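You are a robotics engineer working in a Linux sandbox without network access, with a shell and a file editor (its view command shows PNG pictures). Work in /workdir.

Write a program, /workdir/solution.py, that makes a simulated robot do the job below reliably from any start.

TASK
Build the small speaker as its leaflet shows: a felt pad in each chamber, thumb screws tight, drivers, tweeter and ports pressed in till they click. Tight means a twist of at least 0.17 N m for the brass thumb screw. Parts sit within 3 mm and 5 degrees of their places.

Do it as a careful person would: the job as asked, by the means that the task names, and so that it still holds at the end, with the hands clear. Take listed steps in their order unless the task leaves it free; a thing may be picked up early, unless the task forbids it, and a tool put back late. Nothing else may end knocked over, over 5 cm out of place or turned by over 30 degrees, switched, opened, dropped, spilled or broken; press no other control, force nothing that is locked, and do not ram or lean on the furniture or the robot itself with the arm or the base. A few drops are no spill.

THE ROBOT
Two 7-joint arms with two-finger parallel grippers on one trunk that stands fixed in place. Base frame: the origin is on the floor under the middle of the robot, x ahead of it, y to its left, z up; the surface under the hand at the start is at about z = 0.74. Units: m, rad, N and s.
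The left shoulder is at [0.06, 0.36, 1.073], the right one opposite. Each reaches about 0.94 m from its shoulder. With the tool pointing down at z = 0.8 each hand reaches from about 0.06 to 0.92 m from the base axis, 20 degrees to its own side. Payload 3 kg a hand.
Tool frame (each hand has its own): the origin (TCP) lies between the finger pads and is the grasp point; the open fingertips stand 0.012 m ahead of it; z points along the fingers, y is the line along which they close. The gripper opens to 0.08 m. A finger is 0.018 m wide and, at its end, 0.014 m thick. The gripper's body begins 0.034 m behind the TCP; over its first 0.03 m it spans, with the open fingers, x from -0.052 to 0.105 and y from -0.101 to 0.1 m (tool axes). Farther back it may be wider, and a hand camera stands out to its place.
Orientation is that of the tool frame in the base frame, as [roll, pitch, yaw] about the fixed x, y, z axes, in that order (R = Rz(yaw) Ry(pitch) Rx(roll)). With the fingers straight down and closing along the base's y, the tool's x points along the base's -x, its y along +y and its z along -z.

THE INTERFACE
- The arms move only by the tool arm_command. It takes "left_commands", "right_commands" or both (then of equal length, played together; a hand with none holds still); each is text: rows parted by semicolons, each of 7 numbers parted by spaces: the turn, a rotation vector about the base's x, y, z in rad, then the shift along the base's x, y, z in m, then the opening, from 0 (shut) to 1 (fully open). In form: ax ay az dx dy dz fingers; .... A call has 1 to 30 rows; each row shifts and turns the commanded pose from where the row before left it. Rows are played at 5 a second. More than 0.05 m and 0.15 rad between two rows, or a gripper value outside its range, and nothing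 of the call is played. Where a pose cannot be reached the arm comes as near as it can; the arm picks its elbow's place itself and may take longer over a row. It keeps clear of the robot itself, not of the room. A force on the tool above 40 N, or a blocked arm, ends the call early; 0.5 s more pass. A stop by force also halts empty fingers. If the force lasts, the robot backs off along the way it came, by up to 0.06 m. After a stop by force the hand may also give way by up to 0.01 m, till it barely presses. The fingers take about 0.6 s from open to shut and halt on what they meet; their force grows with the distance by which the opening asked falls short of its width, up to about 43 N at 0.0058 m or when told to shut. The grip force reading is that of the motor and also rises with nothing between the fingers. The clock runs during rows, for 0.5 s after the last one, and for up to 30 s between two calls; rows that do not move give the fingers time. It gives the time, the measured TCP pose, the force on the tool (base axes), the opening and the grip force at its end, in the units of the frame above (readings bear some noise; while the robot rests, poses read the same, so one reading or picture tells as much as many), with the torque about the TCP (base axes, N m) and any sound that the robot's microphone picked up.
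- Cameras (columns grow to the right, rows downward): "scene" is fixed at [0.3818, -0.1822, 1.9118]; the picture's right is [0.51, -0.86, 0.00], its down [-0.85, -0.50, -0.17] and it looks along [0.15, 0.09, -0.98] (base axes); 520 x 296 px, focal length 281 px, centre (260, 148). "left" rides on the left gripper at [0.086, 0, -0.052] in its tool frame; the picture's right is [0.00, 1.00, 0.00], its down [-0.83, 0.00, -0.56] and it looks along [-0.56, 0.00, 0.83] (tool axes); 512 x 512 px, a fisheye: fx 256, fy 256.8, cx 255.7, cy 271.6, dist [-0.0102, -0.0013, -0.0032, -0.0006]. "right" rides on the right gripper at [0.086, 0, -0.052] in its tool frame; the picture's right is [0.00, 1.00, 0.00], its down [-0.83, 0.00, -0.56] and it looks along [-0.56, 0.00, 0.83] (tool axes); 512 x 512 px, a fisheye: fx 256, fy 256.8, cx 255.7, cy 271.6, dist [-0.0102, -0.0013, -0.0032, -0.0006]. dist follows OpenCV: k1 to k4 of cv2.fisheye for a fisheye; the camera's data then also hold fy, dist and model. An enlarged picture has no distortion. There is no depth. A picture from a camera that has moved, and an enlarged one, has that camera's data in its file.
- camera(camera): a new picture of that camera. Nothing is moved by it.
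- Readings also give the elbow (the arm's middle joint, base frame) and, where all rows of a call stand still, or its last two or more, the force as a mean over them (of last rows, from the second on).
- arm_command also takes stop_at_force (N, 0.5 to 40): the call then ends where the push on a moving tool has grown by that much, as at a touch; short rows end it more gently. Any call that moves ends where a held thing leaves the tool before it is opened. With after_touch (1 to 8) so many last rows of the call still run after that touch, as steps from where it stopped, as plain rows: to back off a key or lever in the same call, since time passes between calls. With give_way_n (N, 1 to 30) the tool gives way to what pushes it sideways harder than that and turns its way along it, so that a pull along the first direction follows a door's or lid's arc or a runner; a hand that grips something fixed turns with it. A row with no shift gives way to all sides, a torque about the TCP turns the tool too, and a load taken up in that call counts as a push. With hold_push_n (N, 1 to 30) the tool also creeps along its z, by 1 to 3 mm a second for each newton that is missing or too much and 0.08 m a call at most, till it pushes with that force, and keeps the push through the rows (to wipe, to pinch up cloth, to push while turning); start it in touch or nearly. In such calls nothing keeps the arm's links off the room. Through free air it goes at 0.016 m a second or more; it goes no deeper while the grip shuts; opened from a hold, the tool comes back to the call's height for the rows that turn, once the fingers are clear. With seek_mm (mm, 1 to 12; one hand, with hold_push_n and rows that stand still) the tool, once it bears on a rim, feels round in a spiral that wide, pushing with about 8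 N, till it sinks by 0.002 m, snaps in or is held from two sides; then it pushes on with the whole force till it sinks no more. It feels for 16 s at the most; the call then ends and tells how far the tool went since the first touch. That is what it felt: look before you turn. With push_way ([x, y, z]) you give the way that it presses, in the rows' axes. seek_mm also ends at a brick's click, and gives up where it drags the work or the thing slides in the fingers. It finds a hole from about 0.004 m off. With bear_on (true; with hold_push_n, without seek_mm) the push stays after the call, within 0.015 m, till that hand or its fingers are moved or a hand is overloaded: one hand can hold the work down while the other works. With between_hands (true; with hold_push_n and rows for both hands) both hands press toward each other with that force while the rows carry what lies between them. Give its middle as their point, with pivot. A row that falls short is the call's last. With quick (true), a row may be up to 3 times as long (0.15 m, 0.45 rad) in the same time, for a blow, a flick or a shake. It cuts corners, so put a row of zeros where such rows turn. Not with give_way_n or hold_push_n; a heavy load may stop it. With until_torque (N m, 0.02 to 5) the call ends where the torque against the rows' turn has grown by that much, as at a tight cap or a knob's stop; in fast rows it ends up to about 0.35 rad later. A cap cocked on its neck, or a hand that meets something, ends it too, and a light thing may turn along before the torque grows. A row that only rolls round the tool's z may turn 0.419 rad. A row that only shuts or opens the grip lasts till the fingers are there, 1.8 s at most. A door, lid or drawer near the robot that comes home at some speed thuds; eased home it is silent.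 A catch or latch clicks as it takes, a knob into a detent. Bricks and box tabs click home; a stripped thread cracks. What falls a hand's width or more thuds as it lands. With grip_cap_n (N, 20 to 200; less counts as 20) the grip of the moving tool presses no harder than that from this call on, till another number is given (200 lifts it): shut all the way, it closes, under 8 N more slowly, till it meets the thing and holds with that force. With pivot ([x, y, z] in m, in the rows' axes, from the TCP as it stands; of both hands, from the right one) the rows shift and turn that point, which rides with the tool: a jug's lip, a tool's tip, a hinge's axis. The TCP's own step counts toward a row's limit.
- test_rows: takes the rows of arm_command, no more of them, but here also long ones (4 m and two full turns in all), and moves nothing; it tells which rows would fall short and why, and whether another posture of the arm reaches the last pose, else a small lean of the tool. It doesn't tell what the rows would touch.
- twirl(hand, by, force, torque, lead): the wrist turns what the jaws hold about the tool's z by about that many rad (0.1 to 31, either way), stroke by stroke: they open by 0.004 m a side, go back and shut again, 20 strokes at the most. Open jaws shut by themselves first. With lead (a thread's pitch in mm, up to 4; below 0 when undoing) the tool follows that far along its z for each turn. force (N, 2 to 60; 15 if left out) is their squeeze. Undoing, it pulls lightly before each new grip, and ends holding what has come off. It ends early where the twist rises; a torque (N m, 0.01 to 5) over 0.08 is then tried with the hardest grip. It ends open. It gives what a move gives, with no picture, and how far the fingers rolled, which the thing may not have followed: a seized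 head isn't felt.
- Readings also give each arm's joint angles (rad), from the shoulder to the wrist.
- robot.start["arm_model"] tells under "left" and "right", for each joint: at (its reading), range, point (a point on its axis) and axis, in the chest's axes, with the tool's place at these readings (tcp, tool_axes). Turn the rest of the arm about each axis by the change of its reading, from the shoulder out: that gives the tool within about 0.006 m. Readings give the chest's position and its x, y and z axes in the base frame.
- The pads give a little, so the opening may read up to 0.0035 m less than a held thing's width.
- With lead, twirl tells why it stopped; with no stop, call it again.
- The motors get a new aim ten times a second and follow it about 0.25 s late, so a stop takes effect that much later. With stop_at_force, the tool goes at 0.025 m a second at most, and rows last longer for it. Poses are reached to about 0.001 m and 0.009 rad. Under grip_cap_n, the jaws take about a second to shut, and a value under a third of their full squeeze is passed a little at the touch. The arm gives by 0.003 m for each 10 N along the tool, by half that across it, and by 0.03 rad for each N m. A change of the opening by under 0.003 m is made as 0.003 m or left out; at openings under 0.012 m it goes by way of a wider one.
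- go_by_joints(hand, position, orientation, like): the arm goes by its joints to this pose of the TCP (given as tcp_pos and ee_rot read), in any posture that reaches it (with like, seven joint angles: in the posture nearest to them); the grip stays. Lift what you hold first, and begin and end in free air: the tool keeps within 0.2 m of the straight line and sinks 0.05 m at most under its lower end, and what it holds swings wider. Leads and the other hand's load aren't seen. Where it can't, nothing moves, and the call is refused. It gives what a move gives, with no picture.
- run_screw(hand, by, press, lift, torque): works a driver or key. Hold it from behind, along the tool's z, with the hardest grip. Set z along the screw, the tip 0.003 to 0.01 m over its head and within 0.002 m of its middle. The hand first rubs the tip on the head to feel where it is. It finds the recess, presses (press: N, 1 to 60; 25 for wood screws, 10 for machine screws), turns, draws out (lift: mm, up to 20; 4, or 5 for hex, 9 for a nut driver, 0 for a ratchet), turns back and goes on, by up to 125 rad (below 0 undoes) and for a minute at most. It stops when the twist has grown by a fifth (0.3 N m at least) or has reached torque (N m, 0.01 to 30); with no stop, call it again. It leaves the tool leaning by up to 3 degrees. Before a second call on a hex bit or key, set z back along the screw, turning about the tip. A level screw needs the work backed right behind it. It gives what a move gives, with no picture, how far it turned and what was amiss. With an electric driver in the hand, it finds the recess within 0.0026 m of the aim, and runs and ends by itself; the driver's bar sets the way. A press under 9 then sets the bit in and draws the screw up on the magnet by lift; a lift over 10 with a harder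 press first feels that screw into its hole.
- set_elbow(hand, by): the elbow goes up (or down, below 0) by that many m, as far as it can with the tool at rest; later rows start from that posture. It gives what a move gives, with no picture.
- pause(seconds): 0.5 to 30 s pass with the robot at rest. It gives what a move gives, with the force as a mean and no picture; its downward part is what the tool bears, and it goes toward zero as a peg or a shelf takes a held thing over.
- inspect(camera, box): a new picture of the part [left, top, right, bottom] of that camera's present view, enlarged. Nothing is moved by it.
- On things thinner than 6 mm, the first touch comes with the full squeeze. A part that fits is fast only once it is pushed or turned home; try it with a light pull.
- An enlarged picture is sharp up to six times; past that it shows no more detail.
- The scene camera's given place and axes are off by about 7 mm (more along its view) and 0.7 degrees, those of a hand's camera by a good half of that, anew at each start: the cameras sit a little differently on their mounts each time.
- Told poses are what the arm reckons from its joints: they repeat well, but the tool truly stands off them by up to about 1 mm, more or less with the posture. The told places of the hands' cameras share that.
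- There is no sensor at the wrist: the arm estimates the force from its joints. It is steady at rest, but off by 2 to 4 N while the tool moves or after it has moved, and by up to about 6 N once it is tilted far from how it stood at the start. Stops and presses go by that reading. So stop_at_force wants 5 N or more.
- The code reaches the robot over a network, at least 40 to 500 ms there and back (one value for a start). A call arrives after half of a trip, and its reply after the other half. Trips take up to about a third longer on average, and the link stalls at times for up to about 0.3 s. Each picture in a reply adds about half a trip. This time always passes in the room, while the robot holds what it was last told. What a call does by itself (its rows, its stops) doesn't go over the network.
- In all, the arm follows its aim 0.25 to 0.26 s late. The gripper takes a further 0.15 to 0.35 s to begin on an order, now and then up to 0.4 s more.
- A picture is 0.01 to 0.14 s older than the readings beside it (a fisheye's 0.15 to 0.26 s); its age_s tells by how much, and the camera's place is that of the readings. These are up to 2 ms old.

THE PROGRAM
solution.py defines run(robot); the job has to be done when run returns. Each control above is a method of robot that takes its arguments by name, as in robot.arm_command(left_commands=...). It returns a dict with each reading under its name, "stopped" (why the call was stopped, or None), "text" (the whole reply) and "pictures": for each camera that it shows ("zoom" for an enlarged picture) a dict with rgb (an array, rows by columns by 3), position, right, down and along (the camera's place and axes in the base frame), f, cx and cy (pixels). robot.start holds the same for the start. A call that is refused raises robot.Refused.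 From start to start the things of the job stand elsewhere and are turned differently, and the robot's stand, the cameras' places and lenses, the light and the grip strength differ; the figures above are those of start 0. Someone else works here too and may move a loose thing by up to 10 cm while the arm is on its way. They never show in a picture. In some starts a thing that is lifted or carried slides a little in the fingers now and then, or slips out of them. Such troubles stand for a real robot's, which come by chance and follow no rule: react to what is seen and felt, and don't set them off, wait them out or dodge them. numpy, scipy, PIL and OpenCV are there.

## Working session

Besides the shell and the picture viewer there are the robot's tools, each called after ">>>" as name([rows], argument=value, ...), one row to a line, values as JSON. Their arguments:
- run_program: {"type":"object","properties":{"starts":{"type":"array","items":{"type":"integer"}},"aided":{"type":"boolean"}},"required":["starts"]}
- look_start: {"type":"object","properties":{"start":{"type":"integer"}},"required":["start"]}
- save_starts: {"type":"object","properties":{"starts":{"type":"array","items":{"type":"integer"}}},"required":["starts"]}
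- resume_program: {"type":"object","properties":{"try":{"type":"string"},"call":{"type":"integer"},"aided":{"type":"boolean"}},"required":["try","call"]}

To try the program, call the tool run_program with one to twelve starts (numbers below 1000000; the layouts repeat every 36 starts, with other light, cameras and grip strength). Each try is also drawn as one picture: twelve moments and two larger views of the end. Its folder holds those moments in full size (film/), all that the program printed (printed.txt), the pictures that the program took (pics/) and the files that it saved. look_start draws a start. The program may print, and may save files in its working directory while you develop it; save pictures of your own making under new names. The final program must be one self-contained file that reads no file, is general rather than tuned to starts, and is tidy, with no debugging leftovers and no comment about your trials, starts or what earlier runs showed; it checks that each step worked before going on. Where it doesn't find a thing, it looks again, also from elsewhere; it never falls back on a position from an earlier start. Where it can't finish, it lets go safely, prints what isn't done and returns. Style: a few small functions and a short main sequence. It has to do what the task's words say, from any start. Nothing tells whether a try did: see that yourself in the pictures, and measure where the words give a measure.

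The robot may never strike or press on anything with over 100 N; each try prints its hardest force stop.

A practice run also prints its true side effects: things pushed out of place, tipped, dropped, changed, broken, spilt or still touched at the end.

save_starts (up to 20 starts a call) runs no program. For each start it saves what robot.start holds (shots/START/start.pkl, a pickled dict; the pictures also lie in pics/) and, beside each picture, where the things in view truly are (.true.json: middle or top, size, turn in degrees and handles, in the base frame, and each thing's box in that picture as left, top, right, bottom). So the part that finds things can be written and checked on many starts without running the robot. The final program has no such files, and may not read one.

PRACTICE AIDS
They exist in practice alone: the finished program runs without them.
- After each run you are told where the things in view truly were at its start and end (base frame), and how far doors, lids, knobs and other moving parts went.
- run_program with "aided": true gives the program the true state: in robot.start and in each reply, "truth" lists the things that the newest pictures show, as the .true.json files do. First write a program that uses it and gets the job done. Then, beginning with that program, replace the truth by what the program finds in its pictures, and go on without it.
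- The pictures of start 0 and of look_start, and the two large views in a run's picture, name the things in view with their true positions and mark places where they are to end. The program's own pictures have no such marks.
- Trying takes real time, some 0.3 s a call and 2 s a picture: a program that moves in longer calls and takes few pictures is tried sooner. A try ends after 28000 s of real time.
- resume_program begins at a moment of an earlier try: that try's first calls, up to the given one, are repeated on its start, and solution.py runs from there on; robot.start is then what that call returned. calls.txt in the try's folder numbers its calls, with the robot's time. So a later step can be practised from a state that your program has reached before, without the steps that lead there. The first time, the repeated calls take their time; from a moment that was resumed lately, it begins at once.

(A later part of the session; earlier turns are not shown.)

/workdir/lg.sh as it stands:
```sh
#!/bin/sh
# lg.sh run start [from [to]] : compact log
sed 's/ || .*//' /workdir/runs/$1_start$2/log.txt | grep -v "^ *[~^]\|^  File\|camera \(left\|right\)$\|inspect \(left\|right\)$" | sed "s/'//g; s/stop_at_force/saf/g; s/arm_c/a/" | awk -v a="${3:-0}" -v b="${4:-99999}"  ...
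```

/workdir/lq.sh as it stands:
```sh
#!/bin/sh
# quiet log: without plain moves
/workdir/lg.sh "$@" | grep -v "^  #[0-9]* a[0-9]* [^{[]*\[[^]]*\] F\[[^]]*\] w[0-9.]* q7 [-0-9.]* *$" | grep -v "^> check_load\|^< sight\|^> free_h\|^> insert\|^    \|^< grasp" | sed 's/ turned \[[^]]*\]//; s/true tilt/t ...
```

```bash
cd /workdir; W=230 ./lq.sh 030 20 | head -70; grep -n "stopped" runs/030_start20/log.txt | grep -v TOUCH | cut -c1-300
```

```text
  #1 pause t1153.6  {seconds: 0.5} 
  #2 pause t1155.0  {seconds: 0.5} 
> fetch ===== thumb screw (2 to go) after call 2
< search 1s thumb screw 1.00 [ 0.944 -0.285  0.75 ] t90
< locate 3s [ 0.9443 -0.2848  0.7505] yaw -130.4 tilt 90 
< plan 5s right final False w 0 lean 40 cam -0
  fit pick thumb screw merit 0.77 moved [-1.1  0.4  0. ] 
  #15 a10 t1201.9 R p[0.9394,-0.2815,0.7563] F[0.8,0.1,-0.7] w0.0654 q7 -2.651 {saf: 8} 
  #17 a12 t1206.9 R p[0.9398,-0.2811,0.7863] F[-0.3,-2.1,-1.1] w0.0312 q7 -2.552 {saf: 15} 
> lay_down 
  #20 a9 t1220.0 R p[0.5615,-0.2185,0.7603] F[-0.8,-0.2,1.2] w0.0312 q7 0.644 {saf: 6} [stopped in row 8 (right hand): TOUCH]
< search 2s thumb screw 1.10 [ 0.58  -0.308  0.75 ] t90 | 0.93 [ 0.568 -0.202  0.75 ] t90 | 0.64 [ 0.467 -0.236  0.827] t45
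< locate 3s [ 0.568  -0.202   0.7505] yaw 90.0 tilt 90 
< plan 1s right final False w 0.005 lean 0 cam -90 meet [ 0.54  -0.18   0.872] giver lean 45 cam -119 taker lean 45 cam 61
  fit pick thumb screw merit 0.94 moved [-0.4  2.3  0. ] 
  #31 a10 t1245.4 R p[0.5681,-0.2277,0.7537] F[-1.8,0.5,1.5] w0.0255 q7 -0.763 {saf: 8} 
  #33 a12 t1250.3 R p[0.5679,-0.2275,0.7835] F[-2.1,0.2,1.1] w0.003 q7 -0.817 {saf: 15} 
> hand_over 
> go_by_joints right [-0.545  0.515  0.698  2.358 -0.595  0.346 -0.836] -> [ 0.1461  0.3668  0.149   2.4089  0.5114  0.2317 -1.6299]
  #35 go_by t1254.1 R p[0.5528,-0.2161,0.8023] F[0.9,-0.2,1.1] w0.003 q7 -1.213  
  #36 go_by t1255.8 R p[0.5566,-0.2191,0.8155] F[1.4,-0.2,0.6] w0.003 q7 -1.593  
> go_by_joints right [ 0.113  0.37   0.178  2.412  0.482  0.222 -1.607] -> [ 0.1228  0.3659  0.2001  2.4119  0.797   0.2026 -1.8386]
  #38 go_by t1259.2 R p[0.5525,-0.2162,0.8162] F[0.8,0.2,0.9] w0.003 q7 -1.854  
< slide 3s merit 0.32 moved [ -2.2   1.1 -10.5] turned 27
< check_load 3s False held [-0.0257  0.0001  0.0032] z [-1.     0.    -0.002] 
  #43 a8 t1276.4 L p[0.5407,-0.178,0.8724] F[0.1,-0.8,-0.5] w0.0418 q7 -1.606 {saf: 8} 
< slide 1s merit 0.85 moved [-0.5 -0.2  0.8] turned 1
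< check_load 2s True held [-0.0006 -0.0016  0.0018] z [-0.02  -0.001 -1.   ] 
  #54 a8 t1297.9 L p[0.3755,-0.0629,0.8619] F[-1.4,-0.3,2.4] w0.0209 q7 -1.065 {saf: 8} [stopped in row 7 (left hand): TOUCH]
< lower 0s True part [ 0.3749 -0.0642  0.8601] target [ 0.3742 -0.0637  0.8586]
> finished [-0.131 -0.041  0.019]
  fit hover thumb screw merit 0.95 moved [-1.2 -0.9 -0. ] 
  #60 a8 t1307.9 L p[0.3754,-0.0625,0.8604] F[-0.3,0.1,0.4] w0.0338 q7 -0.932 {saf: 8} 
  #61 twirl t1374.2 L p[0.373,-0.0617,0.8581] F[0.7,0.2,0.9] w0.0327 q7 -3.407 {by: 31,force: 60,torque: 0.22,lead: 0.8} [fingers rolled: 18.5,strokes: 7]
  #62 twirl t1438.3 L p[0.3698,-0.0547,0.8557] F[-0.4,-0.1,0.6] w0.0327 q7 -3.417 {by: 31,force: 60,torque: 0.22,lead: 0.8} [fingers rolled: 15.708,strokes: 6]
  #63 twirl t1464.6 L p[0.3692,-0.0554,0.8562] F[-1.1,1.7,1.4] w0.0327 q7 -1.503 {by: 31,force: 60,torque: 0.22,lead: 0.8} [fingers rolled: 1.763,strokes: 3,stopped: the twist at the wrist rose to the torque asked for]
< finished 1s True
> fetch ===== thumb screw (1 to go) after call 63
> go_by_joints right [-0.834 -0.932  0.326  2.183  0.272  1.857 -0.562] -> [-0.2379 -0.82    0.0751  2.2846  0.0553  1.6757 -0.1806]
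  #66 go_by t1475.6 R p[0.346,-0.3916,1.264] F[-0.8,0.0,1.1] w0.0255 q7 -0.182  
< search 1s thumb screw 0.95 [ 0.58  -0.308  0.75 ] t90 | 0.61 [ 0.482 -0.257  0.825] t51
< locate 3s [ 0.5798 -0.3084  0.7505] yaw 179.9 tilt 90 
< plan 1s right final False w 0.005 lean 0 cam -13 meet [ 0.54  -0.12   0.915] giver lean 45 cam -90 taker lean 45 cam 90
> go_by_joints right [-0.267  0.414  0.255  1.876 -0.141  0.871  0.059] -> [ 0.0991  0.399  -0.138   1.9019  0.0715  0.8455 -0.2026]
  #74 go_by t1494.7 R p[0.6875,-0.3782,0.9322] F[-0.2,1.1,-0.3] w0.0255 q7 -0.195  
  fit pick thumb screw merit 0.95 moved [-2.3  0.8  0. ] 
  #78 a10 t1505.9 R p[0.606,-0.3146,0.7543] F[-0.4,-0.3,1.0] w0.0255 q7 -2.59 {saf: 8} 
  #80 a12 t1510.7 R p[0.6059,-0.3141,0.7841] F[-0.1,-0.6,1.6] w0.003 q7 -2.609 {saf: 15} 
> hand_over 
< slide 4s merit 0.39 moved [3.4 2.7 7.2] turned 21
< check_load 4s False held [-0.0269 -0.0003  0.0041] z [-1.     0.001  0.004] 
  #85 a8 t1530.5 L p[0.5394,-0.119,0.9135] F[-1.3,0.2,1.4] w0.0418 q7 -1.744 {saf: 8} 
< slide 2s merit 0.94 moved [-2.8 -1.9  0.5] turned 1
< check_load 2s True held [-0.0033 -0.002  -0.0001] z [-0.015 -0.003 -1.   ] 
  #96 a8 t1557.6 L p[0.3431,0.0203,0.8598] F[0.9,0.8,1.1] w0.0209 q7 -2.075 {saf: 8} [stopped in row 6 (left hand): TOUCH]
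< lower 0s True part [0.3406 0.0201 0.8599] target [0.3402 0.0206 0.8587]
> finished [-0.131  0.041  0.019]
  fit hover thumb screw merit 0.96 moved [-1.8  0.5 -0. ] 
  #102 a8 t1568.4 L p[0.3404,0.021,0.8604] F[-0.7,-0.7,2.6] w0.0338 q7 -2.176 {saf: 8} 
  #103 twirl t1635.1 L p[0.3397,0.023,0.8576] F[0.1,-1.2,3.3] w0.0327 q7 -3.634 {by: 31,force: 60,torque: 0.22,lead: 0.8} [fingers rolled: 17.453,strokes: 7]
  #104 twirl t1699.8 L p[0.3373,0.0264,0.8565] F[1.6,0.4,1.8] w0.0327 q7 -3.643 {by: 31,force: 60,torque: 0.22,lead: 0.8} [fingers rolled: 15.708,strokes: 6]
  #105 twirl t1725.6 L p[0.3366,0.0273,0.8567] F[1.0,0.0,2.0] w0.0338 q7 -2.538 {by: 31,force: 60,torque: 0.22,lead: 0.8} [fingers rolled: 2.356,strokes: 3,stopped: the twist at the wrist rose to the torque asked for]
< finished 2s True
89:  #63 twirl t1464.6 L p[0.3692,-0.0554,0.8562] F[-1.1,1.7,1.4] w0.0327 q7 -1.503 {'by': 31,'force': 60,'torque': 0.22,'lead': 0.8} ['fingers rolled: 1.763','strokes: 3','stopped: the twist at the wrist rose to the torque asked for'] || [0.169, 0.382, 0.73, 2.32, -0.487, 0.583, -1.503] || rot[-3.1
152:  #105 twirl t1725.6 L p[0.3366,0.0273,0.8567] F[1.0,0.0,2.0] w0.0338 q7 -2.538 {'by': 31,'force': 60,'torque': 0.22,'lead': 0.8} ['fingers rolled: 2.356','strokes: 3','stopped: the twist at the wrist rose to the torque asked for'] || [-0.063, 0.161, 0.892, 2.611, -0.321, 0.456, -2.538] || rot[-
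```

```bash
cd /workdir; for d in runs/029_start* runs/030_start20; do grep -H "stopped\|force" $d/log.txt | grep -v "TOUCH\|torque asked\|'force': 60,'torque': 0.22,'lead': 0.8} \['fingers rolled: [0-9.]*','strokes: [0-9]*'\]" | sed 's/ || .*//' | cut -c1-330; done | head -20; head -c 600 runs/030_start20/calls.txt; grep -i "40\b" runs/029_start20/calls.txt | head
```

```text
runs/029_start18/log.txt:  #45 arm_c10 t166.0 L p[0.4114,0.2136,0.8193] F[-0.8,-0.3,-1.5] w0.0294 q7 -1.183 {'stop_at_force': 8} 
runs/029_start18/log.txt:  #47 arm_c11 t170.5 L p[0.4107,0.2136,0.8492] F[-1.2,-0.1,-1.5] w0.0086 q7 -1.239 {'stop_at_force': 15} 
runs/029_start18/log.txt:  #52 arm_c30 t183.8 L p[0.4885,-0.0204,0.8266] F[-0.1,-0.3,-1.2] w0.0086 q7 -0.36 {'stop_at_force': 8} 
runs/029_start18/log.txt:  #71 arm_c10 t226.7 L p[0.4644,0.2106,0.8189] F[0.0,0.1,-0.1] w0.0291 q7 -1.187 {'stop_at_force': 8} 
runs/029_start18/log.txt:  #73 arm_c12 t231.7 L p[0.4638,0.2106,0.8489] F[-0.6,0.7,-2.5] w0.0086 q7 -1.218 {'stop_at_force': 15} 
runs/029_start18/log.txt:  #78 arm_c30 t245.4 L p[0.4156,-0.042,0.8256] F[0.1,0.3,-0.7] w0.0086 q7 -0.222 {'stop_at_force': 8} 
runs/029_start18/log.txt:  #97 arm_c10 t301.2 L p[0.7223,0.2894,0.7561] F[0.2,0.0,0.1] w0.0746 q7 0.356 {'stop_at_force': 8} 
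runs/029_start18/log.txt:  #98 arm_c2 t302.9 L p[0.7233,0.2893,0.76] F[-1.3,0.2,3.6] w0.0378 q7 0.356  ['stopped in row 2 (left hand): the force on the tool passed its limit at 40 N (the readings are from after the stop)']
runs/029_start18/log.txt:  #99 arm_c12 t306.1 L p[0.7218,0.2897,0.7883] F[-0.3,-0.3,-1.6] w0.0371 q7 0.356 {'stop_at_force': 15} 
runs/029_start18/log.txt:  #100 arm_c22 t308.9 L p[0.5471,0.1699,0.8201] F[-1.1,0.7,-0.8] w0.032 q7 0.258  ['stopped in row 9 (left hand): the held thing left the tool']
runs/029_start18/log.txt:  #111 arm_c10 t331.3 L p[0.5825,0.194,0.7558] F[-1.0,-0.8,0.4] w0.0739 q7 -0.099 {'stop_at_force': 8} 
runs/029_start18/log.txt:  #113 arm_c12 t336.0 L p[0.5824,0.1942,0.7852] F[-1.6,0.5,-2.2] w0.0371 q7 -0.108 {'stop_at_force': 15} 
runs/029_start18/log.txt:  #117 arm_c8 t345.1 L p[0.4571,-0.0331,0.8404] F[-1.0,0.1,-0.4] w0.0371 q7 0.188 {'stop_at_force': 8} 
runs/029_start18/log.txt:  #133 arm_c10 t391.1 L p[0.7974,0.3898,0.7539] F[-1.6,-0.2,-1.0] w0.0742 q7 0.173 {'stop_at_force': 8} 
runs/029_start18/log.txt:  #135 arm_c12 t396.4 L p[0.7975,0.39,0.7837] F[-1.0,-0.6,-2.4] w0.0371 q7 0.18 {'stop_at_force': 15} 
runs/029_start18/log.txt:  #139 arm_c9 t406.5 L p[0.5401,-0.0087,0.8361] F[-0.5,-0.5,-0.2] w0.0371 q7 0.475 {'stop_at_force': 8} 
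runs/029_start18/log.txt:  #155 arm_c10 t448.7 L p[0.8531,0.3046,0.7558] F[0.2,-0.1,-0.8] w0.0742 q7 -0.553 {'stop_at_force': 8} 
runs/029_start18/log.txt:  #157 arm_c12 t454.1 L p[0.8539,0.304,0.7854] F[-0.8,-0.7,-2.0] w0.0374 q7 -0.55 {'stop_at_force': 15} 
runs/029_start18/log.txt:  #162 arm_c8 t466.6 L p[0.376,-0.0553,0.84] F[-1.1,-0.6,-1.5] w0.0371 q7 -1.449 {'stop_at_force': 8} 
runs/029_start18/log.txt:  #177 arm_c10 t522.0 L p[0.7284,0.0422,0.7758] F[-1.1,0.7,-1.5] w0.0461 q7 -2.421 {'stop_at_force': 8} 
1 5.5 s arm_command
2 8.8 s arm_command
3 9.4 s camera
4 13.4 s arm_command
5 14.1 s camera
6 17.9 s arm_command
7 18.5 s camera
8 22.5 s arm_command
9 23.1 s camera
10 27.3 s arm_command
11 30.8 s arm_command
12 31.4 s camera
13 35.4 s arm_command
14 36.0 s camera
15 39.8 s arm_command
16 40.4 s camera
17 44.4 s arm_command
18 45.0 s camera
19 55.8 s arm_command
20 56.4 s camera
21 61.0 s arm_command
22 61.6 s camera
23 68.9 s arm_command
24 71.8 s arm_command
25 72.4 s camera
26 86.2 s arm_command
27 88.0 s arm_command
28 92.0 s arm_command
29 92.6 s camera
30 96.7 s arm_command
31 97.3 s ca16 40.4 s camera
40 120.5 s go_by_joints
66 240.2 s arm_command
67 240.8 s camera
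140 439.5 s camera
177 540.4 s arm_command
240 710.9 s arm_command
340 1251.7 s camera
```

```bash
cd /workdir; for d in runs/02[2-9]_start*; do grep -H -B2 "passed its limit" $d/log.txt | sed 's/ || .*//; s/runs.//; s/.log.txt//; s/stop_at_force/saf/; s/the force on the tool passed its limit.*//' | cut -c1-170; done | head -60
```

```text
022_start2-  #629 arm_c2 t2172.0 L p[0.5533,0.0119,0.8992] F[-0.3,-0.1,0.9] w0.0322 q7 0.119  
022_start2-  #630 arm_c11 t2173.6 L p[0.5535,0.0115,0.8932] F[-0.5,0.9,0.9] w0.0322 q7 0.115 {'saf': 8} ['stopped in row 5 (left hand): TOUCH']
022_start2:  #631 arm_c2 t2182.7 L p[0.5546,0.0092,0.8899] F[-0.1,0.9,2.1] w0.0322 q7 0.14 {'hold_push_n': 8,'seek_mm': 4,'push_way': [0,0,-1]} ['the left tool went since
--
022_start2-  #641 arm_c11 t2199.3 L p[0.5531,0.0103,0.8925] F[0.9,0.2,1.1] w0.0322 q7 0.136 {'saf': 8} ['stopped in row 5 (left hand): TOUCH']
022_start2-  #642 arm_c2 t2210.1 L p[0.5548,0.0105,0.8679] F[0.9,-1.4,0.9] w0.0322 q7 0.093 {'hold_push_n': 8,'seek_mm': 4,'push_way': [0,0,-1]} ['the left tool went sinc
022_start2:  #643 arm_c2 t2211.2 L p[0.5548,0.0101,0.8684] F[-0.8,-0.6,0.2] w0.0357 q7 0.094  ['stopped in row 1 (left hand): 
--
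022_start2-  #692 arm_c2 t2320.2 L p[0.3183,0.1013,0.8998] F[-0.8,0.2,0.1] w0.0322 q7 -1.475  
022_start2-  #693 arm_c15 t2321.8 L p[0.3188,0.1009,0.8922] F[-0.2,-0.5,0.2] w0.0322 q7 -1.468 {'saf': 8} ['stopped in row 5 (left hand): TOUCH']
022_start2:  #694 arm_c2 t2326.5 L p[0.3212,0.1032,0.8919] F[-1.1,0.3,1.3] w0.0322 q7 -1.473 {'hold_push_n': 8,'seek_mm': 4,'push_way': [0,0,-1]} ['the left tool went sin
--
022_start2-< check_load 1s True held [-0.0039  0.001   0.0048] z [ 0.001 -0.003 -1.   ] [err [-1.2 -4.8 -3.4] true tilt 0 yaw -80.0]
022_start2-  #699 arm_c2 t2332.8 L p[0.3198,0.1001,0.9036] F[-0.1,0.4,-0.4] w0.0322 q7 -1.489  
022_start2:  #700 arm_c15 t2334.5 L p[0.3198,0.0997,0.8919] F[-0.8,0.0,0.0] w0.0322 q7 -1.48 {'saf': 8} ['stopped in row 6 (left hand): 
022_start2:  #701 arm_c2 t2336.6 L p[0.3211,0.1009,0.892] F[-2.2,1.0,4.2] w0.0322 q7 -1.482 {'hold_push_n': 8,'seek_mm': 4,'push_way': [0,0,-1]} ['the left tool went sinc
--
022_start2-  #706 arm_c2 t2342.9 L p[0.3183,0.102,0.8998] F[-0.2,0.6,0.7] w0.0322 q7 -1.489  
022_start2-  #707 arm_c15 t2344.6 L p[0.3186,0.1013,0.8921] F[-1.4,0.0,-0.2] w0.0322 q7 -1.482 {'saf': 8} ['stopped in row 5 (left hand): TOUCH']
022_start2:  #708 arm_c2 t2346.8 L p[0.3204,0.1012,0.8917] F[-1.2,0.7,0.0] w0.0322 q7 -1.475 {'hold_push_n': 8,'seek_mm': 4,'push_way': [0,0,-1]} ['the left tool went sin
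--
022_start2-  #713 arm_c2 t2353.3 L p[0.3207,0.1033,0.9052] F[-0.7,-0.3,-0.3] w0.0322 q7 -1.489  
022_start2-  #714 arm_c15 t2355.3 L p[0.3211,0.1025,0.8925] F[-0.7,0.4,1.0] w0.0322 q7 -1.478 {'saf': 8} ['stopped in row 7 (left hand): TOUCH']
022_start2:  #715 arm_c2 t2358.8 L p[0.3199,0.1047,0.8917] F[-1.3,1.1,1.5] w0.0322 q7 -1.482 {'hold_push_n': 8,'seek_mm': 4,'push_way': [0,0,-1]} ['the left tool went sin
--
022_start2-  #764 arm_c4 t2482.0 L p[0.3215,0.1016,0.9051] F[-0.4,-0.8,0.0] w0.0324 q7 -1.319  
022_start2-  #765 arm_c15 t2484.0 L p[0.3216,0.1012,0.8923] F[-0.2,-0.3,0.4] w0.0324 q7 -1.295 {'saf': 8} ['stopped in row 7 (left hand): TOUCH']
022_start2:  #766 arm_c2 t2488.2 L p[0.325,0.1017,0.892] F[-1.0,0.2,2.2] w0.0324 q7 -1.293 {'hold_push_n': 8,'seek_mm': 4,'push_way': [0,0,-1]} ['the left tool went since
022_start4-< check_load 0s False held [-0.0278 -0.0019  0.0071] z [-1.     0.     0.003] [err [2.  0.7 2.3] true tilt 43 yaw -116.0]
022_start4-  #414 arm_c26 t1410.7 L p[0.4206,0.0823,0.9143] F[-0.3,-2.8,1.3] w0.0422 q7 -2.585  
022_start4:  #415 arm_c3 t1411.7 L p[0.4212,0.0763,0.9079] F[0.0,-1.8,2.1] w0.0422 q7 -2.601  ['stopped in row 2 (left hand): 
022_start9-  #108 arm_c2 t320.0 L p[0.4391,0.3372,0.7809] F[0.2,-0.6,-1.3] w0.0738 q7 -0.983  
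022_start9-  #109 arm_c10 t322.5 L p[0.4386,0.3376,0.7565] F[-1.5,0.5,-0.1] w0.0738 q7 -1.117 {'saf': 8} 
022_start9:  #110 arm_c2 t323.9 L p[0.4383,0.3375,0.7575] F[-1.1,-0.4,3.7] w0.0369 q7 -1.114  ['stopped in row 2 (left hand): 
024_start1-< check_load 2s True held [-0.0057 -0.0012  0.0052] z [-0.29  -0.001 -0.957] [err [ 8.1  2.7 -1.1] true tilt 1 yaw 30.0]
024_start1-< lower 2s True part [0.6746 0.1536 0.8646] target [0.6678 0.152  0.848 ]
024_start1:  #559 arm_c2 t1990.9 L p[0.6675,0.151,0.8699] F[-3.7,-0.9,5.3] w0.0442 q7 0.515  ['stopped in row 1 (left hand): 
024_start13-  #307 arm_c29 t1133.5 R p[0.4199,0.2814,0.7779] F[0.1,-0.5,2.5] w0.0221 q7 1.618  
024_start13-  #308 arm_c9 t1135.9 R p[0.4198,0.2813,0.756] F[-1.1,-2.4,5.9] w0.0221 q7 1.609 {'saf': 6} 
024_start13:  #309 arm_c2 t1137.1 R p[0.4198,0.2812,0.7543] F[-0.4,0.2,3.5] w0.0469 q7 1.609  ['stopped in row 1 (right hand): 
024_start14-> lay_down 
024_start14-  #138 arm_c14 t362.0 L p[0.4175,0.3214,0.7724] F[-0.2,-0.2,-0.6] w0.0371 q7 -0.967  
024_start14:  #139 arm_c9 t364.3 L p[0.4169,0.3211,0.7522] F[0.4,1.0,-0.5] w0.0371 q7 -0.998 {'saf': 6} ['stopped in row 9 (left hand): 
024_start17-  #115 arm_c2 t342.3 L p[0.7069,0.3888,0.7805] F[0.0,-0.2,-0.2] w0.0741 q7 -0.073  
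024_start17-  #116 arm_c10 t345.1 L p[0.7071,0.3892,0.7554] F[-0.4,-0.6,-0.9] w0.0741 q7 -0.073 {'saf': 8} 
024_start17:  #117 arm_c2 t346.5 L p[0.7075,0.3896,0.7592] F[-1.6,-0.8,3.6] w0.0375 q7 -0.075  ['stopped in row 2 (left hand): 
024_start4-  #116 arm_c2 t318.2 L p[0.4057,0.0008,0.7803] F[0.5,0.3,1.2] w0.0734 q7 1.555  
024_start4-  #117 arm_c10 t320.8 L p[0.4052,0.0007,0.7549] F[-0.5,-1.8,0.2] w0.0734 q7 1.581 {'saf': 8} 
024_start4:  #118 arm_c2 t322.2 L p[0.4055,0.0005,0.7575] F[-0.8,1.2,5.8] w0.0371 q7 1.583  ['stopped in row 2 (left hand): 
024_start5-  #487 arm_c2 t1978.7 R p[0.4207,0.0156,0.8701] F[-1.0,-0.4,0.0] w0.0444 q7 0.806  ['hardest press of base,trunk or arm so far: 37 N']
024_start5-  #488 arm_c8 t1980.6 R p[0.4208,0.0162,0.8609] F[0.0,-0.8,-1.3] w0.0444 q7 0.81 {'saf': 8} ['hardest press of base,trunk or arm so far: 37 N','stopped in row 
024_start5:  #489 arm_c2 t1990.3 R p[0.4183,0.0146,0.8523] F[-1.0,-2.9,1.3] w0.0444 q7 0.831 {'hold_push_n': 8,'seek_mm': 4,'push_way': [0,0,-1]} ['the right tool went si
024_start6-  #98 arm_c2 t273.3 L p[0.7248,0.3109,0.7815] F[0.1,0.9,2.5] w0.0736 q7 0.108  
024_start6-  #99 arm_c10 t275.9 L p[0.7245,0.3108,0.7559] F[1.4,0.9,-0.1] w0.0736 q7 0.11 {'saf': 8} 
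024_start6:  #100 arm_c2 t277.1 L p[0.7248,0.3109,0.7575] F[-0.2,1.8,2.4] w0.0384 q7 0.11  ['stopped in row 2 (left hand): 
--
024_start6-  #503 arm_c10 t1867.2 R p[0.4459,0.058,0.862] F[-3.7,-2.3,12.9] w0.0283 q7 1.134 {'hold_push_n': 12} 
024_start6-  #504 arm_c10 t1869.8 R p[0.4458,0.0581,0.8618] F[-6.2,-5.2,21.7] w0.0283 q7 1.136 {'hold_push_n': 22} 
024_start6:  #505 arm_c10 t1870.8 R p[0.4467,0.0584,0.8612] F[-1.0,2.1,3.1] w0.0283 q7 1.134 {'hold_push_n': 30} ['heard: snap','stopped in row 2 (right hand): 
024_start7-  #493 arm_c2 t1853.3 L p[0.5587,0.1231,0.8984] F[1.1,0.7,1.5] w0.0329 q7 0.384  grep: runs/023_start4/log.txt: No such file or directory
```

```bash
cd /workdir; for d in runs/029_start*; do grep -H -B1 "passed its limit" $d/log.txt | sed 's/ || .*//; s/runs.//; s/.log.txt//; s/stop_at_force/saf/; s/the force on the tool passed its limit.*//' | cut -c1-170; done | head -60; W=200 ./lq.sh 029 24 480 | cut -c1-200 | head -90
```

```text
029_start18-  #97 arm_c10 t301.2 L p[0.7223,0.2894,0.7561] F[0.2,0.0,0.1] w0.0746 q7 0.356 {'saf': 8} 
029_start18:  #98 arm_c2 t302.9 L p[0.7233,0.2893,0.76] F[-1.3,0.2,3.6] w0.0378 q7 0.356  ['stopped in row 2 (left hand): 
029_start20-  #163 arm_c10 t492.1 L p[0.8,0.4232,0.7559] F[0.8,1.5,-0.6] w0.0737 q7 -0.237 {'saf': 8} 
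029_start20:  #164 arm_c2 t493.8 L p[0.8008,0.4231,0.7598] F[-0.6,0.9,1.8] w0.0384 q7 -0.237  ['stopped in row 2 (left hand): 
029_start22-  #139 arm_c10 t413.5 L p[0.8369,0.3041,0.7562] F[-0.9,0.5,0.4] w0.0743 q7 -0.159 {'saf': 8} 
029_start22:  #140 arm_c2 t415.1 L p[0.8374,0.3039,0.7619] F[-0.6,1.6,5.1] w0.0355 q7 -0.157  ['stopped in row 2 (left hand): 
029_start25-  #566 arm_c8 t2116.6 L p[0.3578,-0.0046,0.891] F[0.3,-1.3,7.7] w0.0324 q7 -0.576 {'hold_push_n': 8,'push_way': [0,0,-1]} 
029_start25:  #567 arm_c2 t2120.6 L p[0.3603,-0.0028,0.8888] F[-1.1,-2.3,-1.5] w0.0324 q7 -0.59 {'seek_mm': 4,'hold_push_n': 8,'push_way': [0,0,-1]} ['the left tool went 
  #480 a10 t1672.1 L p[0.4492,0.2222,0.7553] F[-0.8,-0.1,1.0] w0.0253 q7 -2.414 {saf: 8} 
  #482 a12 t1676.9 L p[0.4491,0.2223,0.7851] F[-0.3,-0.7,-0.7] w0.003 q7 -2.512 {saf: 15} 
> hand_over 
> go_by_joints left [-0.51   0.119  0.803  2.681 -0.206  0.387 -2.806] -> [ 0.3247  0.0822  0.039   2.6901  0.0962  0.3564 -2.9267]
  #484 go_by t1680.7 L p[0.4465,0.2186,0.843] F[-0.9,-1.0,0.0] w0.003 q7 -2.868  
  #485 go_by t1682.4 L p[0.4472,0.2128,0.8472] F[-1.2,0.0,-0.3] w0.003 q7 -2.929  
< slide 2s merit 0.40 moved [ 2.5  2.4 -3.2] turned 0
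< check_load 2s False held [-0.0267  0.      0.0049] z [-1.     0.003  0.004] 
  #491 a8 t1703.8 R p[0.4218,-0.0005,0.8738] F[-0.7,-2.3,-1.4] w0.0418 q7 -2.409 {saf: 8} 
< slide 2s merit 0.76 moved [-2.5 -0.3 -1.8] turned 1
< check_load 2s True held [-0.0021  0.     -0.0004] z [-0.015  0.002 -1.   ] 
  #502 a8 t1734.2 R p[0.5543,-0.119,0.8591] F[1.8,-0.4,0.8] w0.0205 q7 1.405 {saf: 8} [stopped in row 8 (right hand): TOUCH]
< lower 0s True part [ 0.5554 -0.1208  0.8596] target [ 0.5551 -0.1196  0.8596]
> finished [-0.131  0.041  0.019]
  fit hover thumb screw merit 0.95 moved [-0.3 -1.5 -0. ] 
  #508 a8 t1744.9 R p[0.5558,-0.119,0.861] F[-0.2,-0.2,-1.0] w0.0335 q7 1.396 {saf: 8} 
  #509 twirl t1810.0 R p[0.554,-0.1193,0.8598] F[0.7,0.3,-0.7] w0.0325 q7 2.072 {by: 31,force: 60,torque: 0.22,lead: 0.8} [fingers rolled: 16.581,strokes: 6]
  #510 twirl t1874.7 R p[0.553,-0.1196,0.8576] F[1.7,-0.7,0.2] w0.0325 q7 2.066 {by: 31,force: 60,torque: 0.22,lead: 0.8} [fingers rolled: 15.708,strokes: 6]
  #511 twirl t1911.0 R p[0.5522,-0.1203,0.857] F[1.3,-1.0,1.0] w0.0325 q7 -1.227 {by: 31,force: 60,torque: 0.22,lead: 0.8} [fingers rolled: 3.648,strokes: 4,stopped: the twist at the wrist rose to the
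< finished 2s True
> fetch ===== thumb screw (1 to go) after call 511
< search 2s thumb screw 0.60 [ 0.726 -0.222  0.779] t0 | 0.52 [ 0.622 -0.441  0.74 ] t180
> survey 
< search 6s thumb screw 0.55 [ 0.623 -0.432  0.79 ] t13 | 0.50 [ 0.726 -0.22   0.765] t180 | 0.47 [ 0.439 -0.329  0.788] t46 | 0.01 [ 0.551 -0.121  0.854] t0 | 0.00 [0.485 0.556 0.75 ] t90 | -0.89 [0.
< search 2s thumb screw 0.59 [ 0.726 -0.222  0.779] t0 | 0.52 [ 0.622 -0.441  0.74 ] t180
< locate 16s [ 0.7256 -0.2218  0.7792] yaw 0.0 tilt 0 
< plan 0s right final True w 0.022 lean 0 cam 180
  fit pick thumb screw merit 0.89 moved [0.8 3.7 0. ] 
  #546 a10 t2007.5 R p[0.7257,-0.2225,0.7821] F[1.3,-1.2,-0.4] w0.0425 q7 0.058 {saf: 8} 
  #548 a12 t2012.6 R p[0.7254,-0.2223,0.8116] F[-1.1,-0.8,-1.9] w0.0205 q7 0.066 {saf: 15} 
< slide 1s merit 0.62 moved [-4.1  1.2  2.8] turned 1
< check_load 1s True held [-0.0042  0.002   0.007 ] z [-0.019  0.004 -1.   ] 
  #553 a8 t2025.8 R p[0.5517,0.1382,0.867] F[-1.6,-0.9,0.9] w0.0203 q7 -0.737 {saf: 8} [stopped in row 8 (right hand): TOUCH]
< lower 0s True part [0.5497 0.1425 0.86  ] target [0.5502 0.1416 0.8591]
> finished [0.131 0.041 0.019]
  fit hover thumb screw merit 0.87 moved [-1.1  1.1 -0. ] 
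  #559 a8 t2036.0 R p[0.5531,0.1412,0.8604] F[-0.3,-0.9,-0.4] w0.0343 q7 -0.714 {saf: 8} 
  #560 twirl t2102.4 R p[0.5525,0.1411,0.8586] F[1.2,-0.8,0.2] w0.0325 q7 1.923 {by: 31,force: 60,torque: 0.22,lead: 0.8} [fingers rolled: 18.5,strokes: 7]
  #561 twirl t2166.5 R p[0.5526,0.1411,0.8565] F[1.4,-1.7,1.0] w0.0325 q7 1.962 {by: 31,force: 60,torque: 0.22,lead: 0.8} [fingers rolled: 15.708,strokes: 6]
  #562 twirl t2191.8 R p[0.5522,0.1408,0.8563] F[1.1,-2.3,0.3] w0.0325 q7 -0.304 {by: 31,force: 60,torque: 0.22,lead: 0.8} [fingers rolled: 1.518,strokes: 3,stopped: the twist at the wrist rose to the
< finished 1s True
> fetch ===== driver (2 to go) after call 562
< search 15s driver 1.08 [ 0.615 -0.435  0.783] t0 | 0.56 [0.603 0.102 0.815] t90 | 0.44 [ 0.593 -0.065  0.802] t180 | -0.06 [0.583 0.012 0.803] t167 | -0.22 [ 0.532 -0.638  0.741] t180 | -0.28 [ 0.54
< search 4s driver 1.28 [ 0.616 -0.435  0.783] t0 | -0.12 [ 0.815 -0.243  0.797] t76 | -0.12 [ 0.784 -0.243  0.797] t76 | -0.30 [ 0.819 -0.214  0.802] t17 | -2.37 [ 0.733 -0.257  0.736] t90
< locate 20s [ 0.6158 -0.4354  0.783 ] yaw 0.0 tilt 0 
< plan 1s right final True w 0.06 lean 0 cam 180
  fit pick driver merit 0.91 moved [1.1 0.4 0. ] 
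  #572 a10 t2233.9 R p[0.6145,-0.4335,0.7838] F[1.9,-3.1,0.2] w0.0795 q7 -0.176 {saf: 8} 
  #574 a12 t2238.8 R p[0.615,-0.4346,0.8131] F[1.4,0.3,-3.7] w0.059 q7 -0.173 {saf: 15} 
< slide 3s merit 1.01 moved [-0.8  1.9 -0.5] turned 0
< check_load 3s True held [-0.0022 -0.      0.0002] z [-0.     0.004 -1.   ] 
  #579 a14 t2253.5 R p[0.5943,-0.0622,0.8526] F[2.4,-0.4,0.0] w0.0587 q7 1.517 {saf: 8} [stopped in row 14 (right hand): TOUCH]
< lower 0s True part [ 0.5954 -0.0641  0.8524] target [ 0.5951 -0.0643  0.8501]
> finished [-0.074  0.     0.01 ]
  fit hover driver merit 0.90 moved [-0.  0.  0.] 
  #585 a11 t2264.4 R p[0.5951,-0.0645,0.8629] F[0.7,-1.0,0.4] w0.0495 q7 1.522 {saf: 6} [stopped in row 9 (right hand): TOUCH]
  #586 a10 t2267.3 R p[0.5959,-0.0642,0.8627] F[-1.8,-2.1,12.2] w0.0498 q7 1.52 {hold_push_n: 12} 
  #587 a10 t2270.1 R p[0.5958,-0.0645,0.8616] F[-5.1,-5.3,21.3] w0.0503 q7 1.522 {hold_push_n: 22} [heard: snap]
< finished 2s True
> fetch ===== driver (1 to go) after call 587
< search 5s driver 0.58 [0.594 0.085 0.805] t180 | -0.04 [0.589 0.007 0.805] t180 | -0.20 [ 0.528 -0.21   0.883] t0 | -0.20 [ 0.592 -0.098  0.854] t0 | -0.24 [ 0.587 -0.011  0.872] t76
> survey 
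< search 14s driver 1.05 [ 0.432 -0.334  0.783] t0 | 0.55 [0.6   0.102 0.813] t90 | -0.14 [0.593 0.021 0.841] t180 | -0.19 [0.615 0.071 0.872] t76 | -0.20 [ 0.594 -0.064  0.854] t0 | -0.22 [ 0.531 -0.
< search 3s driver 1.27 [ 0.432 -0.334  0.783] t0 | -0.12 [ 0.676 -0.219  0.792] t50 | -0.60 [ 0.606 -0.23   0.754] t56
< locate 27s [ 0.432  -0.3341  0.783 ] yaw 0.0 tilt 0 
< plan 1s right final True w 0.06 lean 0 cam 180
  fit pick driver merit 0.93 moved [1.5 0.  0. ] 
  #622 a10 t2378.1 R p[0.4326,-0.3342,0.7843] F[0.3,-1.8,-0.3] w0.0798 q7 -0.253 {saf: 8} 
  #624 a12 t2383.5 R p[0.4323,-0.3345,0.8139] F[1.7,-1.1,-1.2] w0.0595 q7 -0.099 {saf: 15} 
  #625 a25 t2387.7 R p[0.4699,0.0583,0.8673] F[0.1,-1.6,0.9] w0.0238 q7 -0.173  [stopped in row 16 (right hand): the held thing left the tool]
  #626 pause t2389.6  {seconds: 1} 
!! glide: the driver slipped out
> fetch ===== driver (1 to go) after call 627
< search 6s driver 1.09 [ 0.419 -0.029  0.772] t76 | 0.49 [0.616 0.084 0.822] t76 | 0.21 [ 0.599 -0.011  0.812] t90 | -0.23 [ 0.602 -0.018  0.872] t76 | -0.24 [ 0.61  -0.088  0.872] t76 | -0.32 [ 0.59
< locate 7s [ 0.4187 -0.0287  0.7717] yaw -96.5 tilt 76 
< plan 1s left final True w 0.06 lean 57 cam 61
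  fit pick driver merit 0.83 moved [ 1.4 -3.3  0. ] 
  #640 a10 t2434.6 L p[0.4198,-0.0276,0.7731] F[-1.1,-3.6,0.4] w0.08 q7 -0.147 {saf: 8} 
  #642 a12 t2440.0 L p[0.4198,-0.028,0.8026] F[-2.1,-1.8,-2.3] w0.0595 q7 -0.187 {saf: 15} 
< slide 2s merit 0.86 moved [-4.6 -1.4  2.9] turned 8
< check_load 3s True held [-0.0071 -0.0012  0.0021] z [-0.469 -0.004 -0.883] 
< slide 3s merit 1.02 moved [0.2 2.  0.2] turned 0
< check_load 3s True held [-0.0069  0.0008  0.0022] z [-0.469 -0.004 -0.883] 
  #651 a13 t2467.3 L p[0.5945,0.0888,0.8552] F[-1.8,-2.0,1.0] w0.0595 q7 -0.92 {saf: 8} [stopped in row 13 (left hand): TOUCH]
< lower 0s True part [0.5954 0.0825 0.8565] target [0.5952 0.0829 0.8501]
> finished [0.074 0.    0.01 ]
> go_by_joints left [-1.038  0.634  1.415  2.171 -0.319  0.737 -0.862] -> [ 0.228   0.0715  0.0235  2.1477  0.5088  0.8802 -1.356 ]
  #654 go_by t2473.7 L p[0.5704,0.1522,0.913] F[-1.8,-2.0,0.6] w0.0695 q7 -1.04  
  #655 go_by t2475.5 L p[0.5776,0.1715,0.9318] F[-2.0,-1.7,-1.0] w0.0695 q7 -1.192  
  #656 go_by t2477.2 L p[0.5949,0.1709,1.0241] F[-2.1,-0.8,-2.2] w0.0695 q7 -1.358  
```

```bash
cd /workdir; W=200 ./lq.sh 029 24 690 | grep -v "go_by" | sed -n '/===== port/,$p' | cut -c1-170 | head -110
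```

```text
> fetch ===== port (2 to go) after call 692
< search 10s port 1.06 [ 0.56  -0.242  0.757] t83 | 0.99 [ 0.82  -0.39   0.757] t83 | 0.73 [ 0.595 -0.117  0.839] t0 | 0.67 [0.594 0.138 0.839] t0 | 0.29 [0.593 0.096 0.8
< search 2s port 1.22 [ 0.561 -0.241  0.757] t83 | 0.73 [ 0.595 -0.116  0.84 ] t2 | 0.21 [ 0.592 -0.082  0.851] t78 | -1.50 [ 0.726 -0.232  0.747] t90
< locate 14s [ 0.5608 -0.2411  0.7575] yaw 180.0 tilt 83 
< plan 7s right final False w 0 lean 20 cam 167
  fit pick port merit 0.85 moved [0.8 0.  0. ] 
  #703 a10 t2637.3 R p[0.565,-0.2416,0.7641] F[0.6,-3.3,-0.2] w0.0425 q7 -0.079 {saf: 8} 
  #705 a12 t2642.7 R p[0.5646,-0.2419,0.7939] F[0.4,-2.2,-1.1] w0.033 q7 -0.045 {saf: 15} 
> lay_down 
  #707 a9 t2650.1 R p[0.4204,-0.0002,0.7636] F[1.4,-0.9,1.6] w0.033 q7 0.627 {saf: 6} [stopped in row 9 (right hand): TOUCH]
< search 2s port 1.21 [0.416 0.001 0.757] t83 | 0.59 [ 0.597 -0.118  0.839] t6 | 0.52 [ 0.662 -0.184  0.854] t0 | 0.06 [ 0.639 -0.156  0.857] t83 | -0.06 [ 0.654 -0.177  
< locate 3s [0.4164 0.001  0.7575] yaw 144.3 tilt 83 
< plan 1s left final False w 0.034 lean 34 cam 17
  fit pick port merit 0.91 moved [-0.4 -1.6  0. ] 
  #721 a10 t2692.1 L p[0.416,-0.001,0.7611] F[-2.1,-0.5,1.0] w0.0535 q7 -0.461 {saf: 8} 
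  #723 a12 t2697.4 L p[0.4159,-0.0011,0.7906] F[-0.7,-2.1,-2.0] w0.0323 q7 -0.524 {saf: 15} 
> lay_down 
  #725 a9 t2703.4 L p[0.4187,-0.0024,0.7613] F[-2.7,-1.0,6.1] w0.0323 q7 -0.506 {saf: 6} 
< search 4s port 1.14 [ 0.42  -0.001  0.757] t83 | 0.39 [ 0.597 -0.117  0.838] t17 | 0.39 [ 0.664 -0.146  0.83 ] t116 | 0.17 [ 0.603 -0.117  0.826] t121 | -0.06 [ 0.652 -
< locate 6s [ 0.4197 -0.0014  0.7575] yaw -135.0 tilt 83 
< plan 2s left final False w 0.034 lean 33 cam 46
  fit pick port merit 0.91 moved [ 0.6 -2.5  0. ] 
  #736 a10 t2739.2 L p[0.4187,-0.0023,0.7612] F[-2.8,-2.6,0.9] w0.0542 q7 -0.482 {saf: 8} 
  #738 a12 t2744.6 L p[0.4189,-0.0019,0.7904] F[-1.2,-1.3,-0.8] w0.0323 q7 -0.525 {saf: 15} 
> lay_down 
  #740 a9 t2751.2 L p[0.4187,-0.0012,0.7634] F[-1.6,0.3,1.0] w0.0323 q7 -0.799 {saf: 6} [stopped in row 9 (left hand): TOUCH]
< search 3s port 1.23 [ 0.42  -0.002  0.757] t83 | 0.49 [ 0.675 -0.19   0.854] t0 | 0.11 [ 0.575 -0.058  0.857] t83 | 0.10 [ 0.592 -0.117  0.838] t19 | -0.02 [ 0.647 -0.1
< locate 5s [ 0.4204 -0.0021  0.7575] yaw 140.3 tilt 83 
< plan 1s right final False w 0.034 lean 33 cam -4
  fit pick port merit 0.89 moved [-1.1 -0.3  0. ] 
  #755 a10 t2797.7 R p[0.4194,-0.0009,0.7615] F[0.2,-2.4,0.5] w0.054 q7 -0.461 {saf: 8} 
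  #757 a12 t2802.6 R p[0.4199,-0.0007,0.7915] F[-0.2,-1.5,-1.4] w0.0325 q7 -0.55 {saf: 15} 
> lay_down 
  #759 a9 t2809.0 R p[0.4186,0.0028,0.7628] F[-1.4,0.2,1.3] w0.0325 q7 -0.597 {saf: 6} 
!! fetch: no good grip on the port was found
> fetch ===== port (2 to go) after call 761
< search 2s port 1.18 [ 0.412 -0.006  0.757] t83 | 0.00 [ 0.574 -0.059  0.857] t83 | -0.18 [0.617 0.075 0.891] t0 | -0.20 [ 0.614 -0.042  0.891] t0 | -0.21 [0.576 0.086 0
< locate 3s [ 0.4123 -0.0058  0.7575] yaw 135.0 tilt 83 
< plan 1s right final False w 0.024 lean 23 cam -42 meet [0.42  0.    0.881] giver lean 40 cam -90 taker lean 40 cam 90
  fit pick port merit 0.88 moved [-0.9  0.6  0. ] 
  #771 a10 t2842.2 R p[0.4343,-0.0269,0.7556] F[-1.1,-0.8,1.4] w0.0435 q7 -0.71 {saf: 8} 
  #773 a12 t2847.1 R p[0.4342,-0.0272,0.7857] F[0.0,-2.1,0.0] w0.0227 q7 -0.775 {saf: 15} 
> hand_over 
< slide 3s merit 0.90 moved [-1.7  0.9 -0.3] turned 1
< check_load 3s True held [-0.0291  0.     -0.0138] z [-0.875 -0.    -0.483] 
  #782 a8 t2873.3 L p[0.4199,0.0033,0.8836] F[-0.6,-0.4,0.5] w0.0542 q7 -2.231 {saf: 8} 
< slide 3s merit 0.99 moved [-1.1 -0.9  1.5] turned 1
< check_load 3s True held [-0.0023 -0.0008  0.0044] z [-0.36  -0.003 -0.933] 
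  #800 a14 t2917.7 L p[0.5899,0.1372,0.8946] F[-1.5,0.0,3.1] w0.032 q7 0.972 {saf: 8} [stopped in row 5 (left hand): TOUCH]
  #801 a8 t2920.1 L p[0.5901,0.137,0.8945] F[-1.5,0.4,7.6] w0.032 q7 0.969 {hold_push_n: 8,push_way: [0,0,-1]} 
  #802 a2 t2931.5 L p[0.5903,0.1379,0.8628] F[-1.1,-2.9,0.2] w0.032 q7 1.04 {seek_mm: 4,hold_push_n: 8,push_way: [0,0,-1]} [the left tool went since the first touch: [0.0
< slide 2s merit 0.81 moved [-1.4  0.8  0. ] turned 3
< check_load 2s True held [-0.0037  0.      0.0044] z [-0.311 -0.003 -0.95 ] 
< lower 2s True part [0.5954 0.14   0.8603] target [0.5939 0.1378 0.8486]
> finished [0.1275 0.     0.008 ]
  fit hover port merit 0.82 moved [ 2.2 -0.  -0. ] 
  #809 a11 t2945.8 L p[0.5949,0.1369,0.8631] F[-1.1,-0.8,2.6] w0.0 q7 0.546 {saf: 6} [stopped in row 8 (left hand): TOUCH]
  #810 a10 t2948.7 L p[0.5949,0.1368,0.8629] F[-2.6,-0.1,11.9] w0.0 q7 0.546 {hold_push_n: 12} 
  #811 a10 t2951.5 L p[0.5948,0.1369,0.8618] F[-9.4,2.8,23.5] w0.0 q7 0.55 {hold_push_n: 22} [heard: snap]
< finished 2s True
> fetch ===== port (1 to go) after call 811
< search 2s port 1.21 [ 0.821 -0.389  0.757] t83 | 0.43 [ 0.685 -0.166  0.783] t83 | -0.16 [ 0.785 -0.309  0.783] t83 | -0.20 [ 0.668 -0.164  0.779] t0 | -1.04 [ 0.742 -0
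< locate 4s [ 0.821  -0.3892  0.7575] yaw -130.7 tilt 83 
< plan 1s right final False w 0.024 lean 25 cam 92 meet [0.42  0.04  0.879] giver lean 40 cam -90 taker lean 40 cam 90
  fit pick port merit 0.82 moved [ 0.6 -1.9  0. ] 
  #827 a10 t2995.7 R p[0.8229,-0.3574,0.7619] F[1.0,-1.4,-0.3] w0.0437 q7 1.159 {saf: 8} 
  #829 a12 t3000.6 R p[0.823,-0.3573,0.7915] F[-0.1,-1.5,-1.1] w0.0227 q7 1.173 {saf: 15} 
> hand_over 
< slide 4s merit 0.95 moved [-0.3  1.6 -1.3] turned 1
< check_load 4s True held [-0.0313  0.0004 -0.0097] z [-0.874  0.005 -0.486] 
  #836 a8 t3027.5 L p[0.4196,0.0417,0.8805] F[-1.3,-0.4,-0.1] w0.0545 q7 -2.314 {saf: 8} 
!! insert: the port does not go into its seat
> lay_down 
  #876 a9 t3138.1 L p[0.4187,-0.242,0.7732] F[-2.4,-1.9,0.8] w0.032 q7 -0.836 {saf: 6} [stopped in row 9 (left hand): TOUCH]
> fetch ===== port (1 to go) after call 878
  #879 a30 t3143.0 L p[0.3805,-0.242,0.8707] F[-2.2,-0.9,-0.8] w0.054 q7 -0.922  [left hand out of reach,approached as far as the arm can: row 3 (row 3: the arm would mee
!! glide: the left arm fell short
< search 1s port 1.16 [ 0.426 -0.242  0.757] t83 | 0.48 [ 0.596 -0.116  0.84 ] t7 | 0.28 [ 0.599 -0.115  0.824] t145
< locate 3s [ 0.4265 -0.2424  0.7575] yaw 140.7 tilt 83 
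< plan 1s right final False w 0.024 lean 9 cam 1 meet [0.42  0.04  0.877] giver lean 45 cam -90 taker lean 45 cam 90
  fit pick port merit 0.82 moved [0.7 0.1 0. ] 
  #896 a10 t3182.9 R p[0.4606,-0.2402,0.7583] F[0.9,-0.4,0.4] w0.0435 q7 -2.812 {saf: 8} 
  #898 a12 t3187.8 R p[0.4607,-0.24,0.7875] F[1.5,-1.7,0.3] w0.0225 q7 -2.852 {saf: 15} 
> hand_over 
< slide 4s merit 0.94 moved [-1.5 -1.7 -0.5] turned 0
< check_load 4s True held [-0.0353  0.0004  0.0044] z [-1.     0.008  0.002] 
  #906 a8 t3213.4 L p[0.4216,0.0414,0.8799] F[-1.8,-1.0,1.3] w0.054 q7 -2.442 {saf: 8} 
< slide 3s merit 0.90 moved [-0.2 -0.5 -0.5] turned 1
< check_load 3s True held [-0.0001 -0.0004  0.0016] z [ 0.027  0.005 -1.   ] 
  #917 a14 t3240.9 L p[0.5959,-0.1165,0.8947] F[-0.9,0.1,0.2] w0.032 q7 0.323 {saf: 8} [stopped in row 4 (left hand): TOUCH]
  #918 a8 t3243.3 L p[0.5966,-0.1168,0.8948] F[-1.9,1.7,8.0] w0.032 q7 0.323 {hold_push_n: 8,push_way: [0,0,-1]} 
  #919 a2 t3260.3 L p[0.5984,-0.1163,0.8897] F[-9.3,-4.6,7.6] w0.0323 q7 0.374 {seek_mm: 4,hold_push_n: 8,push_way: [0,0,-1]} [the left tool went since the first touch: [
  #920 a11 t3261.9 L p[0.5987,-0.1165,0.8899] F[-1.7,-1.1,-0.9] w0.032 q7 0.377 {saf: 8} [stopped in row 4 (left hand): TOUCH]
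< lower 0s False part [ 0.5987 -0.1161  0.8883] target [ 0.596  -0.1165  0.8486]
< slide 3s merit 0.90 moved [-0.8 -0.4 -0.2] turned 2
< check_load 3s True held [-0.0009 -0.0008  0.0014] z [-0.007  0.005 -1.   ] 
  #925 a14 t3273.0 L p[0.5944,-0.1185,0.8919] F[-2.2,-1.4,0.6] w0.032 q7 0.339 {saf: 8} [stopped in row 5 (left hand): TOUCH]
  #926 a8 t3275.4 L p[0.5947,-0.1185,0.8919] F[-2.7,-0.5,8.5] w0.032 q7 0.337 {hold_push_n: 8,push_way: [0,0,-1]} 
  #927 a2 t3292.4 L p[0.5979,-0.1157,0.8892] F[-1.3,0.8,7.6] w0.032 q7 0.37 {seek_mm: 4,hold_push_n: 8,push_way: [0,0,-1]} [the left tool went since the first touch: [0.0
  #928 a11 t3293.9 L p[0.5976,-0.1159,0.8891] F[-2.5,0.3,0.8] w0.032 q7 0.372 {saf: 8} [stopped in row 3 (left hand): TOUCH]
< lower 0s False part [ 0.5983 -0.1161  0.8877] target [ 0.5947 -0.1183  0.8486]
< slide 3s merit 0.90 moved [0.8 0.4 3.1] turned 1
< check_load 3s True held [-0.0001 -0.0004  0.0046] z [ 0.012  0.005 -1.   ] 
  #933 a15 t3305.6 L p[0.5937,-0.117,0.8959] F[-1.2,0.1,0.2] w0.032 q7 0.354 {saf: 8} [stopped in row 4 (left hand): TOUCH]
  #934 a8 t3308.0 L p[0.5939,-0.1169,0.8959] F[-1.5,0.5,6.4] w0.032 q7 0.353 {hold_push_n: 8,push_way: [0,0,-1]} 
  #935 a2 t3320.0 L p[0.5975,-0.119,0.8604] F[-2.5,-1.5,1.5] w0.032 q7 0.405 {seek_mm: 4,hold_push_n: 8,push_way: [0,0,-1]} [the left tool went since the first touch: [0.
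< slide 2s merit 0.85 moved [-1.2  0.4 -0.2] turned 0
< check_load 2s True held [-0.0012  0.      0.0044] z [ 0.012  0.005 -1.   ] 
< lower 2s True part [ 0.5988 -0.1182  0.856 ] target [ 0.5941 -0.1168  0.8485]
> finished [-0.1275  0.      0.008 ]
```

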